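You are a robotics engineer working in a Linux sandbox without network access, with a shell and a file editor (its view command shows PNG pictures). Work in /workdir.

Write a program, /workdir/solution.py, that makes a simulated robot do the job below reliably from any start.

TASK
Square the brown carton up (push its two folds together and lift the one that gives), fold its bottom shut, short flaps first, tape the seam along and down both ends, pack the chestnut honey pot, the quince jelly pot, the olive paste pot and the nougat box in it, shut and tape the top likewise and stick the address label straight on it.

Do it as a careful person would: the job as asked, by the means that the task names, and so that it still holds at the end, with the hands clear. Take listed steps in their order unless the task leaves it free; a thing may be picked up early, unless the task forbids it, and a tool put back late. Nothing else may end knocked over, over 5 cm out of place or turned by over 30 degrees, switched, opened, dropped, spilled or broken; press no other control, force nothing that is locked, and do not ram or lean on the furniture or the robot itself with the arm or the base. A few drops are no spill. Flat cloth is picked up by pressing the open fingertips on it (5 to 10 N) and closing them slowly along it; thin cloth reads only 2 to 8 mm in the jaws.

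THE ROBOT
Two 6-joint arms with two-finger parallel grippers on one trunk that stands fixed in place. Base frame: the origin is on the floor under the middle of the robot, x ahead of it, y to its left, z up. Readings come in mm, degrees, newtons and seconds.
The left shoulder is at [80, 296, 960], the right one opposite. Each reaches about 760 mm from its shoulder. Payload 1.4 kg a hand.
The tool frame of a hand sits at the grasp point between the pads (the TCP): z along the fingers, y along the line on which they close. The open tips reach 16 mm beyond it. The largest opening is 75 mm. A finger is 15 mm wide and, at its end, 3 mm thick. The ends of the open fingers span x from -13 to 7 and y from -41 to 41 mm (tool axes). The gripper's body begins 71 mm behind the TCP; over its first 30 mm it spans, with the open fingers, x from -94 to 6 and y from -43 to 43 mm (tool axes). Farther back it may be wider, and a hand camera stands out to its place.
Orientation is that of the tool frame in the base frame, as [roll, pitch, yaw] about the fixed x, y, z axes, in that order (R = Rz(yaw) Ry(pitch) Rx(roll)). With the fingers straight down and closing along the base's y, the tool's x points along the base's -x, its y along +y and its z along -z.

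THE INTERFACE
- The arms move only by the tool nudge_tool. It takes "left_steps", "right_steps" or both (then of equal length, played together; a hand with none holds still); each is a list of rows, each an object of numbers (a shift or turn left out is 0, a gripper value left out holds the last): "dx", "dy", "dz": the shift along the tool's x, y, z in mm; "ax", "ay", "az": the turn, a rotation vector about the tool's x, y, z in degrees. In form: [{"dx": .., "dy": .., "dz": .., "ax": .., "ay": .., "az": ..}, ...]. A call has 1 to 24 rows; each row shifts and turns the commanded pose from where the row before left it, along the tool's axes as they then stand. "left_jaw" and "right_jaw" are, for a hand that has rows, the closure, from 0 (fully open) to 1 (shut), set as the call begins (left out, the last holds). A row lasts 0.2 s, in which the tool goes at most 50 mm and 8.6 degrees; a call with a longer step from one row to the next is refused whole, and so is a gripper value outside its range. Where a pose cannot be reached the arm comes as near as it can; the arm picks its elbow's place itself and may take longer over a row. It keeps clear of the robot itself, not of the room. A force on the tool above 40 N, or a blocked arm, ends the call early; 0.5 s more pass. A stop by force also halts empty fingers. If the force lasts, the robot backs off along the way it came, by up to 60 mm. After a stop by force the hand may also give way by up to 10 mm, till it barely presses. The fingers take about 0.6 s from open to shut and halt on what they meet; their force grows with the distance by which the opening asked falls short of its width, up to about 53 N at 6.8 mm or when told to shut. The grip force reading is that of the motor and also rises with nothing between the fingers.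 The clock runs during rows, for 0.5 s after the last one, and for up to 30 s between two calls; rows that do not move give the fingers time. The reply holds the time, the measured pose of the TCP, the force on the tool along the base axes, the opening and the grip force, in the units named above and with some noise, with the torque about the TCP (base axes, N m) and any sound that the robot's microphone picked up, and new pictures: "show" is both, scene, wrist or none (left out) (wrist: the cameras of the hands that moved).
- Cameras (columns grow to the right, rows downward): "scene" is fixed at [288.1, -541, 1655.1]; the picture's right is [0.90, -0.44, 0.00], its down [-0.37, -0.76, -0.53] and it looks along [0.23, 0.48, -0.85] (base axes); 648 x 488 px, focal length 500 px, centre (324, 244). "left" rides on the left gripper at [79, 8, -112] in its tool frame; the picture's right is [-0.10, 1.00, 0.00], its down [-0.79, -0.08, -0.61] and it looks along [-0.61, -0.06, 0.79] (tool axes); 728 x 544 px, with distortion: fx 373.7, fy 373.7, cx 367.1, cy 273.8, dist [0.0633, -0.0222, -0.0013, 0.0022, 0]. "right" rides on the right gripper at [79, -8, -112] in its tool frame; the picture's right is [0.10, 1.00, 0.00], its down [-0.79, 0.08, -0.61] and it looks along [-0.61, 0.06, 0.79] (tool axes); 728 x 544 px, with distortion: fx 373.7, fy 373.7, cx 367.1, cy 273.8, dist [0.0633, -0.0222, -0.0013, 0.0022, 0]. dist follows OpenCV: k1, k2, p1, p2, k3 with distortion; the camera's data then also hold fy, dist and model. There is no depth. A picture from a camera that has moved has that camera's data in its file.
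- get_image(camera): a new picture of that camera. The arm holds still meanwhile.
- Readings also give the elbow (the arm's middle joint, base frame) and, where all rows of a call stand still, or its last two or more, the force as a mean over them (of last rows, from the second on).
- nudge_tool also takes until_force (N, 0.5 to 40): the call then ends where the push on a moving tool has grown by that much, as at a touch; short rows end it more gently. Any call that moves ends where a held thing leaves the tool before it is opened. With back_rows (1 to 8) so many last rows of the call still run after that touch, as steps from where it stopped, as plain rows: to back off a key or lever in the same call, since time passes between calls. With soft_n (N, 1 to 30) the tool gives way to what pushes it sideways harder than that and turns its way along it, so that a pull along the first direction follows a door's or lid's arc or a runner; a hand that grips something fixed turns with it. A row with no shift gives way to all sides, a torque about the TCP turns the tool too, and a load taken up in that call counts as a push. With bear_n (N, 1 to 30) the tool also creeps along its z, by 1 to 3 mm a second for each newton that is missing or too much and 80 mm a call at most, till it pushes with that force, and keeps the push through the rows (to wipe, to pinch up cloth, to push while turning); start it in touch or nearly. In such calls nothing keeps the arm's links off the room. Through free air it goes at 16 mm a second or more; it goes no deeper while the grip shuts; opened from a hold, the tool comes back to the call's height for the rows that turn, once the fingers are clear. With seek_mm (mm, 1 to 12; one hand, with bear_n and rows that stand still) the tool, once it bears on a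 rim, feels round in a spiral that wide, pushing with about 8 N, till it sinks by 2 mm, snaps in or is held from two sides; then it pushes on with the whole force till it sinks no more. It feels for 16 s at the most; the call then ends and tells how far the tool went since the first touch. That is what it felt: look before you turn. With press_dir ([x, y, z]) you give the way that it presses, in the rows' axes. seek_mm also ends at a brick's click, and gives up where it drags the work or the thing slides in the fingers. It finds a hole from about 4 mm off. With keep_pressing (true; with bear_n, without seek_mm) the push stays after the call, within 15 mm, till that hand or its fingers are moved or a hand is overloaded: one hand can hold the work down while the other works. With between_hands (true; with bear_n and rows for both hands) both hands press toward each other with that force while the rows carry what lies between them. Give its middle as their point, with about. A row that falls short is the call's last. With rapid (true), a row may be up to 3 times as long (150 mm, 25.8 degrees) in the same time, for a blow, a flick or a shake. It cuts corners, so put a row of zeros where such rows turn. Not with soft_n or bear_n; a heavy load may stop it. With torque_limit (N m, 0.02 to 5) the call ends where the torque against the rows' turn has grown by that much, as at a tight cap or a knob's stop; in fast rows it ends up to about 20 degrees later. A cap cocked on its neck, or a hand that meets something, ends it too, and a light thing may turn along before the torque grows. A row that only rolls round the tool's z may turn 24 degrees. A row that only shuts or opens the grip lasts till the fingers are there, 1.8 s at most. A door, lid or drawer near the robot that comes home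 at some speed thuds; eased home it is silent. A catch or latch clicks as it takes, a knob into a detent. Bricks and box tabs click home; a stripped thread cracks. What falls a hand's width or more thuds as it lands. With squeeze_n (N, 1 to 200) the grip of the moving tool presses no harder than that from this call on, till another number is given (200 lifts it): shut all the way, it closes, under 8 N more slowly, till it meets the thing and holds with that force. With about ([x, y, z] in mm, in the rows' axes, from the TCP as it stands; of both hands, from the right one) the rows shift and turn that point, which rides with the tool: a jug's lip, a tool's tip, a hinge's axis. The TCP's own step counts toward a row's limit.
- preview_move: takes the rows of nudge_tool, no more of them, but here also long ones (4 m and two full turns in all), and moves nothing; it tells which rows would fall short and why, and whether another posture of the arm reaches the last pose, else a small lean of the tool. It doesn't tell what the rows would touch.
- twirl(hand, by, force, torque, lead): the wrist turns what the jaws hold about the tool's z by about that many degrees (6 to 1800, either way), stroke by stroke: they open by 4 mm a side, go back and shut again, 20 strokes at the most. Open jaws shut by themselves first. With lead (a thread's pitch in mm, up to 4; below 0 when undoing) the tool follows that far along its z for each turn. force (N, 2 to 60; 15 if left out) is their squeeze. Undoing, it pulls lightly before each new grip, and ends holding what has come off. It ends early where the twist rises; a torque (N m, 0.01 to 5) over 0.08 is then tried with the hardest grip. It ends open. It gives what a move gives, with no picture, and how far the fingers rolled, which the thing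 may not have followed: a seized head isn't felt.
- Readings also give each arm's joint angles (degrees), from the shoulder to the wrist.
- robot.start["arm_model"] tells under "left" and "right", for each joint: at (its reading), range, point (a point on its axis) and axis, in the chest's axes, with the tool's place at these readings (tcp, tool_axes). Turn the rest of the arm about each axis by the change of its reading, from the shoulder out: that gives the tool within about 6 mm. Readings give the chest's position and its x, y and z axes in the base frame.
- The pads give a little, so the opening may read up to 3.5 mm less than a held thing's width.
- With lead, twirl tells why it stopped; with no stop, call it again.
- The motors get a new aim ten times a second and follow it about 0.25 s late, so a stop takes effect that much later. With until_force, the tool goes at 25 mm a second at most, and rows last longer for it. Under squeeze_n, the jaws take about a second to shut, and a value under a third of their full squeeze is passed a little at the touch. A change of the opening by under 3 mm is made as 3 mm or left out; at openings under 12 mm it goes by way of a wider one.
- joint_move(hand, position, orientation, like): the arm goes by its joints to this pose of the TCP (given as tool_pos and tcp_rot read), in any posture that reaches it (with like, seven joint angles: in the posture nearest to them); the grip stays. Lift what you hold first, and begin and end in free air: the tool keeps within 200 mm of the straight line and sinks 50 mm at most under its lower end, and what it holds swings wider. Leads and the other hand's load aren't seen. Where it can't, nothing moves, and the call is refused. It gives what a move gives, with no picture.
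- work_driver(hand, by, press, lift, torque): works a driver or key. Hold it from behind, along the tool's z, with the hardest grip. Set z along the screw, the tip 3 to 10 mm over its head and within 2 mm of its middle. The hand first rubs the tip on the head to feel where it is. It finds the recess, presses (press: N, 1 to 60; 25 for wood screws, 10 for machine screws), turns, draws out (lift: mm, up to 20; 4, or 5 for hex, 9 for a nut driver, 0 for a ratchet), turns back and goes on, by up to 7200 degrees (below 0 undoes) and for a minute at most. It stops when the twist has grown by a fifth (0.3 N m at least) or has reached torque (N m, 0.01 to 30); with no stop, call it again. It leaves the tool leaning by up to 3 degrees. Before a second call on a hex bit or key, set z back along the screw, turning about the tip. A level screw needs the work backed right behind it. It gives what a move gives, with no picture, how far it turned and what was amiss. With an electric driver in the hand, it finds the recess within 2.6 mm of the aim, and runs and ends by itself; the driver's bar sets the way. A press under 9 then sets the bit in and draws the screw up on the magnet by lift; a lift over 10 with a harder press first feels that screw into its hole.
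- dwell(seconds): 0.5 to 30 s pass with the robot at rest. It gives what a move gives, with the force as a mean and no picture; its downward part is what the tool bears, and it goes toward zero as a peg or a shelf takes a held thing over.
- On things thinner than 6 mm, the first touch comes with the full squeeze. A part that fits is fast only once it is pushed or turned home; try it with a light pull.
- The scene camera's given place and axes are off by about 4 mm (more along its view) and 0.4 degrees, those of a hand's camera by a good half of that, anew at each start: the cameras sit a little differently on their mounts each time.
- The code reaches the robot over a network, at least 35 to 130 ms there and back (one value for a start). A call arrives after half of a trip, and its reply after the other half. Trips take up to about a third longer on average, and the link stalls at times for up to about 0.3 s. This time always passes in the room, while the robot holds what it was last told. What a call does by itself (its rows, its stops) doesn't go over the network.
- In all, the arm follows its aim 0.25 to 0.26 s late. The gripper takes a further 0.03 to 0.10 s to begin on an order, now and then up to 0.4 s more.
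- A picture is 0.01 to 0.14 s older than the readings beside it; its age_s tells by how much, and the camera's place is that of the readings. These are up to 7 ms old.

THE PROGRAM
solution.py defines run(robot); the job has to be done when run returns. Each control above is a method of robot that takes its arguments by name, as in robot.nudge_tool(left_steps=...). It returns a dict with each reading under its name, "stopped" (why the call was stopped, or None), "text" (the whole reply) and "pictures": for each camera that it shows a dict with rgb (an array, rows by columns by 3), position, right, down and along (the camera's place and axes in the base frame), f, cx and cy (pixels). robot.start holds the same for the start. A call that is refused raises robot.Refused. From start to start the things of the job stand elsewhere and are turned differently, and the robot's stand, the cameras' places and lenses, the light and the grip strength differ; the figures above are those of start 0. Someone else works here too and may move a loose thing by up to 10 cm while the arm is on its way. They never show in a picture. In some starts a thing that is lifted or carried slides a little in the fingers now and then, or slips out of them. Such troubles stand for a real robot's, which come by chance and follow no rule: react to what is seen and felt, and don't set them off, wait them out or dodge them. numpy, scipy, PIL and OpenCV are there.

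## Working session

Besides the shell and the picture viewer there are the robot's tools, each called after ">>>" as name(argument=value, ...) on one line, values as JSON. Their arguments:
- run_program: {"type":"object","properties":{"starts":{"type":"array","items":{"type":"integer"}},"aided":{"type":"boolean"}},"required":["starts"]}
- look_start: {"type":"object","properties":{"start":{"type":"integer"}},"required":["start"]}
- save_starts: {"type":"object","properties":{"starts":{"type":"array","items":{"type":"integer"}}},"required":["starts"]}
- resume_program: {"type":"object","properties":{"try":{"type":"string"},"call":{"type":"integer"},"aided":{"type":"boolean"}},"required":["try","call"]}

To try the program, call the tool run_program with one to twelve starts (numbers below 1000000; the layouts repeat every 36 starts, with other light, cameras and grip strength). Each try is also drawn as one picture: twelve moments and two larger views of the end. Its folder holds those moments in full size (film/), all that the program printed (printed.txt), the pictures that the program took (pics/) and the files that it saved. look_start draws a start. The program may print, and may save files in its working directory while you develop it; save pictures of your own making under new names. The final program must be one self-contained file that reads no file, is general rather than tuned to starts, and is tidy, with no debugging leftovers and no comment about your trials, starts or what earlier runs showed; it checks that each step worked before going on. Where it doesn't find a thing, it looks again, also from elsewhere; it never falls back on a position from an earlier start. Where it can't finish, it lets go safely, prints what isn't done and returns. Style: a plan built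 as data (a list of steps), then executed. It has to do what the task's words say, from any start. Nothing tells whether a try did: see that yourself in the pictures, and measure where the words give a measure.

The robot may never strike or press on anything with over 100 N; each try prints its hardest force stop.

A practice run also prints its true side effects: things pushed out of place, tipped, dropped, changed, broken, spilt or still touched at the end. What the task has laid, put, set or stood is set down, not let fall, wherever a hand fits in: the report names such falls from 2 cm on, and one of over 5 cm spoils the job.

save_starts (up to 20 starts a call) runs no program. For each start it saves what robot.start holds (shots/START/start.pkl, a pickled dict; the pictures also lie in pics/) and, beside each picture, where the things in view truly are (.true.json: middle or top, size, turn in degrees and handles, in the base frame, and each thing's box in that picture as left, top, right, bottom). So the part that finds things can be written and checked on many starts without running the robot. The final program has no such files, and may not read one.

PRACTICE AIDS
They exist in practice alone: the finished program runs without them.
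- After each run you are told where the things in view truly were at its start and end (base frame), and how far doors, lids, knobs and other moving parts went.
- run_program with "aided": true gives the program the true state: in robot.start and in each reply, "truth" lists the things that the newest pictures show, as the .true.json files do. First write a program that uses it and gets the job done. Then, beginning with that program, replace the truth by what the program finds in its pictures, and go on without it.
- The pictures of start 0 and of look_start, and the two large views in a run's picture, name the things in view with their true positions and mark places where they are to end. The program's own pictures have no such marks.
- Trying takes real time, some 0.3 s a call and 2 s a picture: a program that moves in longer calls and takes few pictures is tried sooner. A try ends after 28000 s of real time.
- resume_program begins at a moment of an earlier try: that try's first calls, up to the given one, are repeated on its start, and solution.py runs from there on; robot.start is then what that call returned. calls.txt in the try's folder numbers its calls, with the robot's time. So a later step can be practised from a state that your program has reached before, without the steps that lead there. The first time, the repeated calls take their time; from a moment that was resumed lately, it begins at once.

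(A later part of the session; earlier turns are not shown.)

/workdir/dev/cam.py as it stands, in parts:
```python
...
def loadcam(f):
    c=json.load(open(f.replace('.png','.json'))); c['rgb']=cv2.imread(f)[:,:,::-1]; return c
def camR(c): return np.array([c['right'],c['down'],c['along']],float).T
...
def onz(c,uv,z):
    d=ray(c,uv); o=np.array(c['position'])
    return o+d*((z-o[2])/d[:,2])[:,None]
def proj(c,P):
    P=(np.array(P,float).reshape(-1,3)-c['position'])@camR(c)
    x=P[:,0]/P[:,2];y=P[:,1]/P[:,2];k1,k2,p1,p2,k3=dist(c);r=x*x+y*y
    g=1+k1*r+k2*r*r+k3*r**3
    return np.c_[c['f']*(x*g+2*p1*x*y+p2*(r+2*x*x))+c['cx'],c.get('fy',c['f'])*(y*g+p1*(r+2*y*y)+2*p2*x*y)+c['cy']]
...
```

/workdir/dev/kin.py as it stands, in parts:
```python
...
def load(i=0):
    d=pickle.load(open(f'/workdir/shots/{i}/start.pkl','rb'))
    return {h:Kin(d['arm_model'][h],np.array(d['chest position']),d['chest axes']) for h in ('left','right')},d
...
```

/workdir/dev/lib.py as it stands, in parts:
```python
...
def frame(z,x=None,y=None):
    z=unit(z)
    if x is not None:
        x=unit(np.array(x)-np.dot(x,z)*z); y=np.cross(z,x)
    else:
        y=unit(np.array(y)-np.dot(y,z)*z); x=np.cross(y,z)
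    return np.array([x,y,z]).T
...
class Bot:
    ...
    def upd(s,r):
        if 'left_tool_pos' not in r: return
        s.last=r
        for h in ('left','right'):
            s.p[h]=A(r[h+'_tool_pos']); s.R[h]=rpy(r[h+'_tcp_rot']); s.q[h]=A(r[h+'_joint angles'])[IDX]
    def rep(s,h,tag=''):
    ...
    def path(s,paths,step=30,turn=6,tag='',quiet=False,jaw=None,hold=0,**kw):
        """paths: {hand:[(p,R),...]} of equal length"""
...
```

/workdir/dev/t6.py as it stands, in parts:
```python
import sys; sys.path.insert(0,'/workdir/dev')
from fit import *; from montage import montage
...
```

View /workdir/v/a.png

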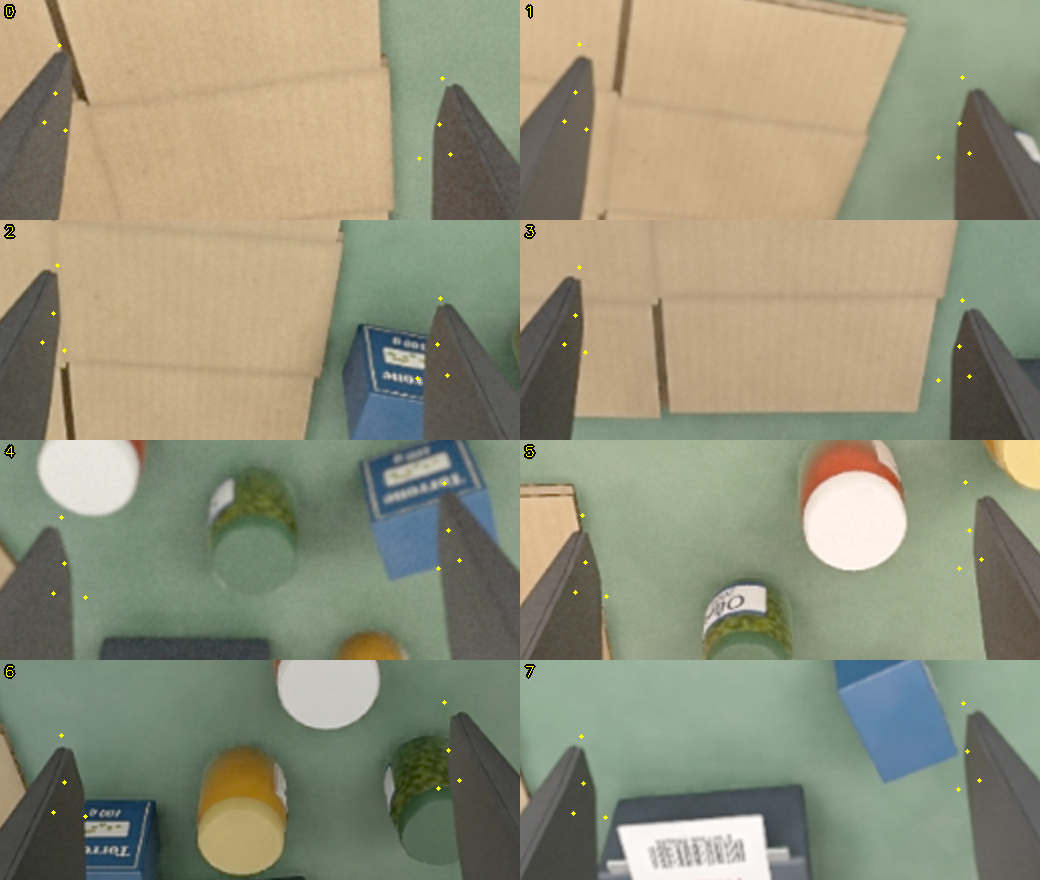

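```bash
mkdir -p /workdir/src; cd /workdir; cat > src/a_geom.py <<'E'
"""Square up, shut, tape, pack and label a carton with two arms. Lengths in mm, angles in degrees."""
import cv2
import numpy as np
from scipy.ndimage import map_coordinates
from scipy.optimize import least_squares
from scipy.spatial.transform import Rotation

LEFT, RIGHT = 'left', 'right'
HANDS = (LEFT, RIGHT)
SIDE = {LEFT: -1.0, RIGHT: 1.0}
X, Y, Z = np.eye(3)
DOWN = np.diag([-1.0, 1.0, -1.0])
TABLE = 720.0


class Trouble(Exception):
    """A step could not be done."""


# ---------------------------------------------------------------- geometry

def vec(*values):
    return np.array(values, float)


def norm(v):
    return np.linalg.norm(v, axis=-1)


def unit(v):
    return np.asarray(v, float) / norm(v)[..., None]


def sin(angle):
    return np.sin(np.radians(angle))


def cos(angle):
    return np.cos(np.radians(angle))


def atan2(y, x):
    return np.degrees(np.arctan2(y, x))


def wrap(angle, period=360.0):
    return (angle + period / 2) % period - period / 2


def turn(rotvec):
    return Rotation.from_rotvec(np.array(rotvec, float), degrees=True).as_matrix()


def turn_of(matrix):
    return Rotation.from_matrix(matrix).as_rotvec(degrees=True)


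def spin(axis, angle):
    """Rotation(s) about the x, y or z axis (0, 1, 2)."""
    i, j = (axis + 1) % 3, (axis + 2) % 3
    matrix = np.zeros(np.shape(angle) + (3, 3))
    matrix[..., axis, axis] = 1
    matrix[..., i, i] = matrix[..., j, j] = cos(angle)
    matrix[..., j, i] = sin(angle)
    matrix[..., i, j] = -sin(angle)
    return matrix


def axes(z, x=None, y=None):
    """The rotation with this z axis, and its x (or y) axis as near as can be to the given one."""
    z = unit(z)
    y = unit(np.cross(z, x)) if y is None else unit(np.cross(z, np.cross(y, z)))
    return np.stack([np.cross(y, z), y, z], -1)


def pose(position=(0, 0, 0), rotation=np.eye(3)):
    position = np.asarray(position, float)
    matrix = np.zeros(np.broadcast_shapes(position.shape[:-1], rotation.shape[:-2]) + (4, 4))
    matrix[..., :3, :3], matrix[..., :3, 3], matrix[..., 3, 3] = rotation, position, 1
    return matrix


def inverse(frame):
    return np.linalg.inv(frame)


def place(frame, points):
    """Points of a frame in the coordinates that the frame is given in."""
    return np.asarray(points, float) @ frame[:3, :3].T + frame[:3, 3]


def shifted(frame, by):
    return pose(by) @ frame


def turned(frame, rotvec, about):
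    return pose(about) @ pose(rotation=turn(rotvec)) @ pose(-np.asarray(about, float)) @ frame


def flat_pose(x, y, yaw, z=TABLE):
    return pose((x, y, z), spin(2, yaw))


def yaw_of(direction):
    return atan2(direction[1], direction[0])


def nudged(frame, change):
    """A frame shifted by change[:3] and turned on the spot by change[3:]."""
    return pose(frame[:3, 3] + change[:3], turn(change[3:]) @ frame[:3, :3])


def change_between(a, b):
    return np.r_[b[:3, 3] - a[:3, 3], turn_of(b[:3, :3] @ a[:3, :3].T)]


def between(a, b, step=12.0, twist=4.0):
    """Poses along the straight way from a (left out) to b."""
    change = change_between(a, b)
    count = max(1, int(np.ceil(max(norm(change[:3]) / step, norm(change[3:]) / twist) - 1e-6)))
    return [nudged(a, change * k / count) for k in range(1, count + 1)]


CORNERS = np.array([[a, b, c] for a in (-1, 1) for b in (-1, 1) for c in (-1, 1)], float)
EDGES = np.array([(i, j) for i in range(8) for j in range(i) if i ^ j in (1, 2, 4)])


class Box:
    """A block, given by the frame at its middle and its size."""

    def __init__(self, frame, size):
        self.frame, self.half = frame, np.asarray(size, float) / 2

    def moved(self, frame):
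        return Box(frame @ self.frame, 2 * self.half)

    def corners(self):
        return place(self.frame, CORNERS * self.half)

    def distance(self, points):
        out = np.abs((points - self.frame[:3, 3]) @ self.frame[:3, :3]) - self.half
        return norm(np.maximum(out, 0)) + np.minimum(out.max(-1), 0)


def block(x, y, z, frame=np.eye(4)):
    """The block that spans these ranges in a frame."""
    spans = np.array([x, y, z], float)
    return Box(frame @ pose(spans.mean(1)), np.abs(spans[:, 1] - spans[:, 0]))


# ---------------------------------------------------------------- the arms

LIMITS = np.array([[-148, 173], [-88, 118], [2, 175], [-88, 88], [2, 178], [-118, 118]], float)
UPPER_ARM, FOREARM, WRIST_DROP = 264.0, vec(245, 0, 60), 74.0
WRIST_TO_TOOL = vec(44, 0, 166.4)
TIP = vec(-1, 0, 15)
TRUNK = [block((-130, 135), (-420, 420), (865, 919)), block((-110, 10), (-45, 45), (0, 1700))]


def shoulder_axis(hand):
    return vec(60, -300 * SIDE[hand], 960)


def chain(hand, q):
    """Tool frame and the places of shoulder, elbow, wrist joint, wrist middle and wrist motor."""
    q, side = np.asarray(q, float), SIDE[hand]
    base = spin(2, side * q[..., 0])
    shoulder = shoulder_axis(hand) + base @ (20 * X)
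    elbow = shoulder + base @ spin(1, q[..., 1]) @ (UPPER_ARM * Z)
    joint = elbow + base @ spin(1, q[..., 1] + q[..., 2] - 90) @ FOREARM
    wrist = base @ spin(1, q[..., 1] + q[..., 2] + q[..., 3] - 180)
    middle = joint - wrist @ (WRIST_DROP * Z)
    tool = wrist @ spin(0, side * (90 - q[..., 4])) @ DOWN @ spin(2, side * q[..., 5])
    return pose(middle + tool @ WRIST_TO_TOOL, tool), (shoulder, elbow, joint, middle, middle + wrist @ (58 * X))


def forward(hand, q):
    return chain(hand, q)[0]


def solve(hand, frame):
    """Joint angles for tool frame(s), and the least room in degrees that a joint has left."""
    side, tool = SIDE[hand], frame[..., :3, :3]
    middle = frame[..., :3, 3] - tool @ WRIST_TO_TOOL - shoulder_axis(hand)
    heading = atan2(middle[..., 1], middle[..., 0])
    local = spin(2, -heading) @ tool
    lean = -np.degrees(np.arcsin(np.clip(local[..., 1, 2], -1, 1)))
    pitch = wrap(atan2(local[..., 0, 2], local[..., 2, 2]) - 135) + 135
    rest = DOWN @ spin(0, lean) @ spin(1, 180 - pitch) @ local
    ahead = norm(middle[..., :2]) - 20 - WRIST_DROP * sin(pitch)
    up = middle[..., 2] - WRIST_DROP * cos(pitch)
    span, fore = np.hypot(ahead, up), norm(FOREARM)
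    bend = (span ** 2 - UPPER_ARM ** 2 - fore ** 2) / (2 * UPPER_ARM * fore)
    elbow = np.degrees(np.arccos(np.clip(bend, -1, 1)))
    upper = atan2(ahead, up) - atan2(fore * sin(elbow), UPPER_ARM + fore * cos(elbow))
    elbow = elbow + atan2(FOREARM[2], FOREARM[0])
    q = np.stack([side * heading, upper, elbow, pitch - upper - elbow, 90 + side * lean,
                  side * atan2(rest[..., 1, 0], rest[..., 0, 0])], -1)
    room = np.minimum(q - LIMITS[:, 0], LIMITS[:, 1] - q).min(-1)
    return q, np.minimum(room, (0.975 - bend) * 200)


def finger_balls(width):
    """Balls (x, y, z, radius) in the tool frame that cover the fingers."""
    shape = [(-2, 1, 11, 5), (-4, 2, 0, 7), (-7, 4, -15, 9), (-9, 7, -33, 12), (-27, 5, -33, 9),
             (-10, 12, -55, 14), (-35, 12, -54, 14), (-60, 12, -58, 12), (-81, 12, -63, 11)]
    return np.array([(x, s * (y + width / 2), z, r) for x, y, z, r in shape for s in (-1, 1)])


def body_balls(hand):
    y = -8 * SIDE[hand]
    return np.array([(x, side, -83, 13) for x in (-82, -57, -31, -6) for side in (-32, 0, 32)]
                    + [(-44, 0, z, 30) for z in (-112, -138, -166)] + [(-80, 0, -105, 16), (88, y, -121, 17)]
                    + [(x, y, -126, 8) for x in (0, 18, 36, 54, 70)])


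def arm_balls(hand, q, on_tool):
    """Middles (..., n, 3) and radii of balls over the arm's links and over what rides on the tool."""
    tool, (shoulder, elbow, joint, middle, motor) = chain(hand, q)
    links = ([shoulder + (elbow - shoulder) * k for k in (0.5, 0.75, 1)]
             + [elbow + (joint - elbow) * k for k in (0.2, 0.4, 0.6, 0.8, 1)] + [(joint + middle) / 2, motor])
    riding = on_tool[:, :3] @ np.swapaxes(tool[..., :3, :3], -1, -2) + tool[..., None, :3, 3]
    radii = np.r_[[38, 38, 48, 40, 38, 38, 38, 40, 34, 33], on_tool[:, 3]]
    return np.concatenate([np.stack(links, -2), riding], -2), radii
E
cat > dev/t7.py <<'E'
import sys,pickle; sys.path.insert(0,'/workdir/src'); sys.path.insert(0,'/workdir/dev')
from a_geom import *
import cam
np.set_printoptions(precision=2,suppress=True)
D=pickle.load(open('runs/006_start27/cal2.pkl','rb'))
for h in HANDS:
    ds=[d for d in D['data'] if d['h']==h]
    E=np.array([np.r_[change_between(forward(h,d['q']),pose(d['p'],d['R'])),solve(h,pose(d['p'],d['R']))[0]-d['q']] for d in ds]); print(E.mean(0),E.std(0),sep='\n')
    T=[inverse(pose(d['p'],d['R']))@pose(d['pic']['position'],cam.camR(d['pic'])) for d in ds]; print(np.mean(T,0)[:3,3],np.std(T,0)[:3,3],np.mean(T,0)[:3,:3].T.ravel()*100)
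c=cam.loadcam('shots/33/pics/000_scene.png')
import cv2
im=c['rgb'][:,:,::-1].copy(); im=cv2.resize((255*(im/255.)**.6).astype(np.uint8),None,fx=2,fy=2)
for B in TRUNK:
    u=(cam.proj(c,B.corners())*2).astype(int)
    for i,j in EDGES: cv2.line(im,tuple(u[i]),tuple(u[j]),(0,255,255))
d=pickle.load(open('shots/33/start.pkl','rb'))
for h in HANDS:
    P,r=arm_balls(h,np.delete(d[h+'_joint angles'],2),np.vstack([finger_balls(75),body_balls(h)]))
    for p,rr,u in zip(P,r,cam.proj(c,P)): cv2.circle(im,tuple((u*2).astype(int)),int(2*rr*c['f']/((p-c['position'])@c['along'])),(255,0,255))
cv2.imwrite('v/a.png',im[:850,:850])
E
python3 dev/t7.py
```

```text
[ 0.05  0.03  0.01  0.01 -0.01  0.   -0.    0.   -0.01  0.01  0.01 -0.01]
[0.2  0.23 0.3  0.04 0.05 0.05 0.04 0.04 0.08 0.08 0.04 0.05]
[  79.69    8.06 -112.49] [0.58 1.51 0.73] [ -9.69  99.52   0.09 -78.71  -7.6  -61.21 -60.91  -6.01  79.08]
[-0.07 -0.01  0.08 -0.    0.01  0.    0.   -0.   -0.02  0.04 -0.   -0.  ]
[0.21 0.24 0.21 0.04 0.05 0.04 0.04 0.04 0.06 0.05 0.05 0.04]
[  80.32   -6.47 -112.31] [0.47 1.71 0.65] [  9.62  99.53  -0.37 -78.67   7.38 -61.28 -60.96   6.19  79.02]
```

View /workdir/v/a.png

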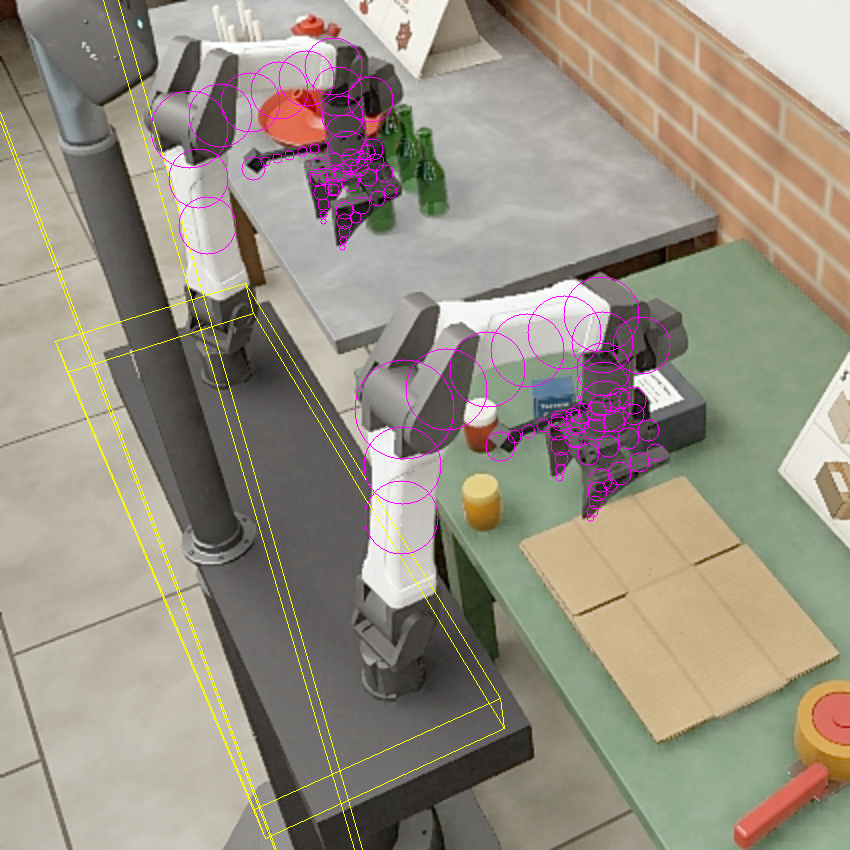

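```bash
cd /workdir; python3 - <<'E'
import sys; sys.path.insert(0,'dev')
from cam import *
np.set_printoptions(precision=0,suppress=True)
c=loadcam('shots/33/pics/000_scene.png')
for z in (870,880,893,900): print(z,onz(c,np.array([(530,727),(268,302),(320,823),(105,353),(218,535)])/2,z).tolist().__repr__()[:0],onz(c,np.array([(530,727),(268,302),(320,823),(105,353),(218,535)])/2,z)[:,:2].ravel())
E
python3 - <<'E'
s=open('/workdir/src/a_geom.py').read()
s=s.replace("""    tool, (shoulder, elbow, joint, middle, motor) = chain(hand, q)
    links = ([shoulder + (elbow - shoulder) * k for k in (0.5, 0.75, 1)]
             + [elbow + (joint - elbow) * k for k in (0.2, 0.4, 0.6, 0.8, 1)] + [(joint + middle) / 2, motor])""",
"""    tool, (shoulder, elbow, knee, joint, middle, motor) = chain(hand, q)
    links = ([shoulder + (elbow - shoulder) * k for k in (0.5, 0.75, 1)]
             + [knee + (joint - knee) * k for k in (0.15, 0.4, 0.6, 0.8, 1)] + [(joint + middle) / 2, motor])""")
s=s.replace("[38, 38, 48, 40, 38, 38, 38, 40, 34, 33]","[38, 38, 48, 44, 36, 36, 36, 40, 34, 33]")
s=s.replace("""    joint = elbow + base @ spin(1, q[..., 1] + q[..., 2] - 90) @ FOREARM
""","""    forearm = base @ spin(1, q[..., 1] + q[..., 2] - 90)
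    knee, joint = elbow + forearm @ (FOREARM * Z), elbow + forearm @ FOREARM
""").replace("""    return pose(middle + tool @ WRIST_TO_TOOL, tool), (shoulder, elbow, joint, middle, middle + wrist @ (58 * X))""","""    motor = middle + wrist @ (58 * X)
    return pose(middle + tool @ WRIST_TO_TOOL, tool), (shoulder, elbow, knee, joint, middle, motor)""").replace("Tool frame and the places of shoulder, elbow, wrist joint, wrist middle and wrist motor.","Tool frame, and the places along the arm from the shoulder to the wrist's motor.")
open('/workdir/src/a_geom.py','w').write(s)
E
```

```text
870  [ 158. -435.  161.  429.  -77. -433.  -75.  430.  -45.    7.]
880  [ 155. -442.  158.  415.  -77. -440.  -76.  416.  -46.   -3.]
893  [ 152. -450.  155.  397.  -78. -449.  -77.  398.  -47.  -16.]
900  [ 150. -455.  153.  388.  -79. -453.  -77.  388.  -47.  -24.]
```

```bash
cd /workdir; sed -i 's/^TRUNK = .*/TRUNK = [block((-80, 160), (-432, 432), (818, 873)), block((-90, 0), (-45, 45), (0, 1700))]/' src/a_geom.py; cat > dev/t8.py <<'E'
import sys,pickle,json; sys.path.insert(0,'/workdir/dev')
from cam import *
np.set_printoptions(precision=2,suppress=True,linewidth=200)
from collections import defaultdict
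out=defaultdict(list); tab=[]
for i in range(36):
    T={}
    for c in ['scene','left','right']:
        for t in json.load(open(f'shots/{i}/pics/000_{c}.true.json'))['things']: T[t['name']]=t
    for cn in ('scene','left','right'):
        c=loadcam(f'shots/{i}/pics/000_{cn}.png'); f=cv2.GaussianBlur(c['rgb'].astype(np.float32),(0,0),1.)+4
        L=np.dstack([np.log(f[...,0]/f[...,1]),np.log(f[...,2]/f[...,1]),np.log(f[...,1])])
        g=(L[...,0]<-0.05)&(L[...,1]<-0.1)&(f[...,1]>45); t0=np.median(L[g],0); tab.append(t0)
        if i<0: print(i,cn,t0,g.mean())
        def at(P):
            u=proj(c,P)[0].astype(int)
            if 0<u[0]<L.shape[1] and 0<u[1]<L.shape[0] and (cn=='scene' or u[1]<215): return L[u[1],u[0]]-t0
        for n,dz in (('brown carton',6),('chestnut honey pot',33),('quince jelly pot',33),('olive paste pot',33),('nougat box',35)):
            if n in T:
                v=at(np.array(T[n]['centre'])+[0,0,dz])
                if v is not None: out[n].append(v)
print('table',np.percentile(tab,[0,10,50,90,100],axis=0).T)
for n,v in out.items(): print(n,len(v),np.percentile(v,[10,25,50,75,90],axis=0).T.ravel())
c=loadcam('shots/14/pics/000_scene.png'); f=cv2.GaussianBlur(c['rgb'].astype(np.float32),(0,0),1.)+4
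L=np.dstack([np.log(f[...,0]/f[...,1]),np.log(f[...,2]/f[...,1]),np.log(f[...,1])]); g=(L[...,0]<-0.05)&(L[...,1]<-0.1)&(f[...,1]>45); t0=np.median(L[g],0)
for n,(u,v) in dict(floor=(1135,280),floor2=(1150,340),brick=(1300,60),roll=(1229,295),hub=(1248,287),handle=(1222,333),feeder=(1195,150),label=(1190,125),leaf=(1375,250),arm=(1035,200),hand=(1115,110),plate=(1020,330),grey=(1160,55),rollside=(1250,316),leafpic=(1322,258)).items(): print(n,L[int(v*1.35),int((u-960)*1.35)]-t0)
E
python3 dev/t8.py
```

```text
table [[-0.3  -0.25 -0.2  -0.15 -0.08]
 [-0.41 -0.36 -0.28 -0.23 -0.17]
 [ 4.49  4.61  4.81  5.    5.17]]
brown carton 65 [ 0.39  0.41  0.43  0.45  0.46 -0.13 -0.12 -0.11 -0.1  -0.09  0.09  0.15  0.18  0.22  0.25]
chestnut honey pot 67 [ 0.31  0.34  0.37  0.4   0.41 -0.46 -0.41 -0.38 -0.35 -0.28  0.21  0.34  0.37  0.44  0.47]
quince jelly pot 68 [ 0.19  0.22  0.24  0.25  0.27  0.18  0.21  0.23  0.25  0.27 -0.13  0.53  0.62  0.67  0.71]
olive paste pot 42 [-0.2  -0.18 -0.14 -0.05  0.26 -0.18 -0.15 -0.11  0.01  0.18 -1.36 -0.48 -0.32 -0.25 -0.2 ]
nougat box 48 [-0.3  -0.27 -0.21  0.24  0.29  0.18  0.29  0.58  0.61  0.66 -1.65 -0.98 -0.4  -0.31 -0.27]
floor [-0.02 -0.01  0.01]
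floor2 [ 0.22  0.07 -0.31]
brick [ 0.63 -0.15 -0.18]
roll [ 0.61 -0.87  0.03]
hub [ 1.35  0.04 -0.69]
handle [ 1.41  0.   -0.79]
feeder [ 0.14  0.27 -1.29]
label [0.22 0.26 0.61]
leaf [0.22 0.23 0.61]
arm [0.25 0.22 0.21]
hand [ 0.32  0.09 -1.41]
plate [ 0.23  0.24 -0.4 ]
grey [0.23 0.25 0.15]
rollside [ 0.73 -1.24 -0.69]
leafpic [0.25 0.18 0.49]
```

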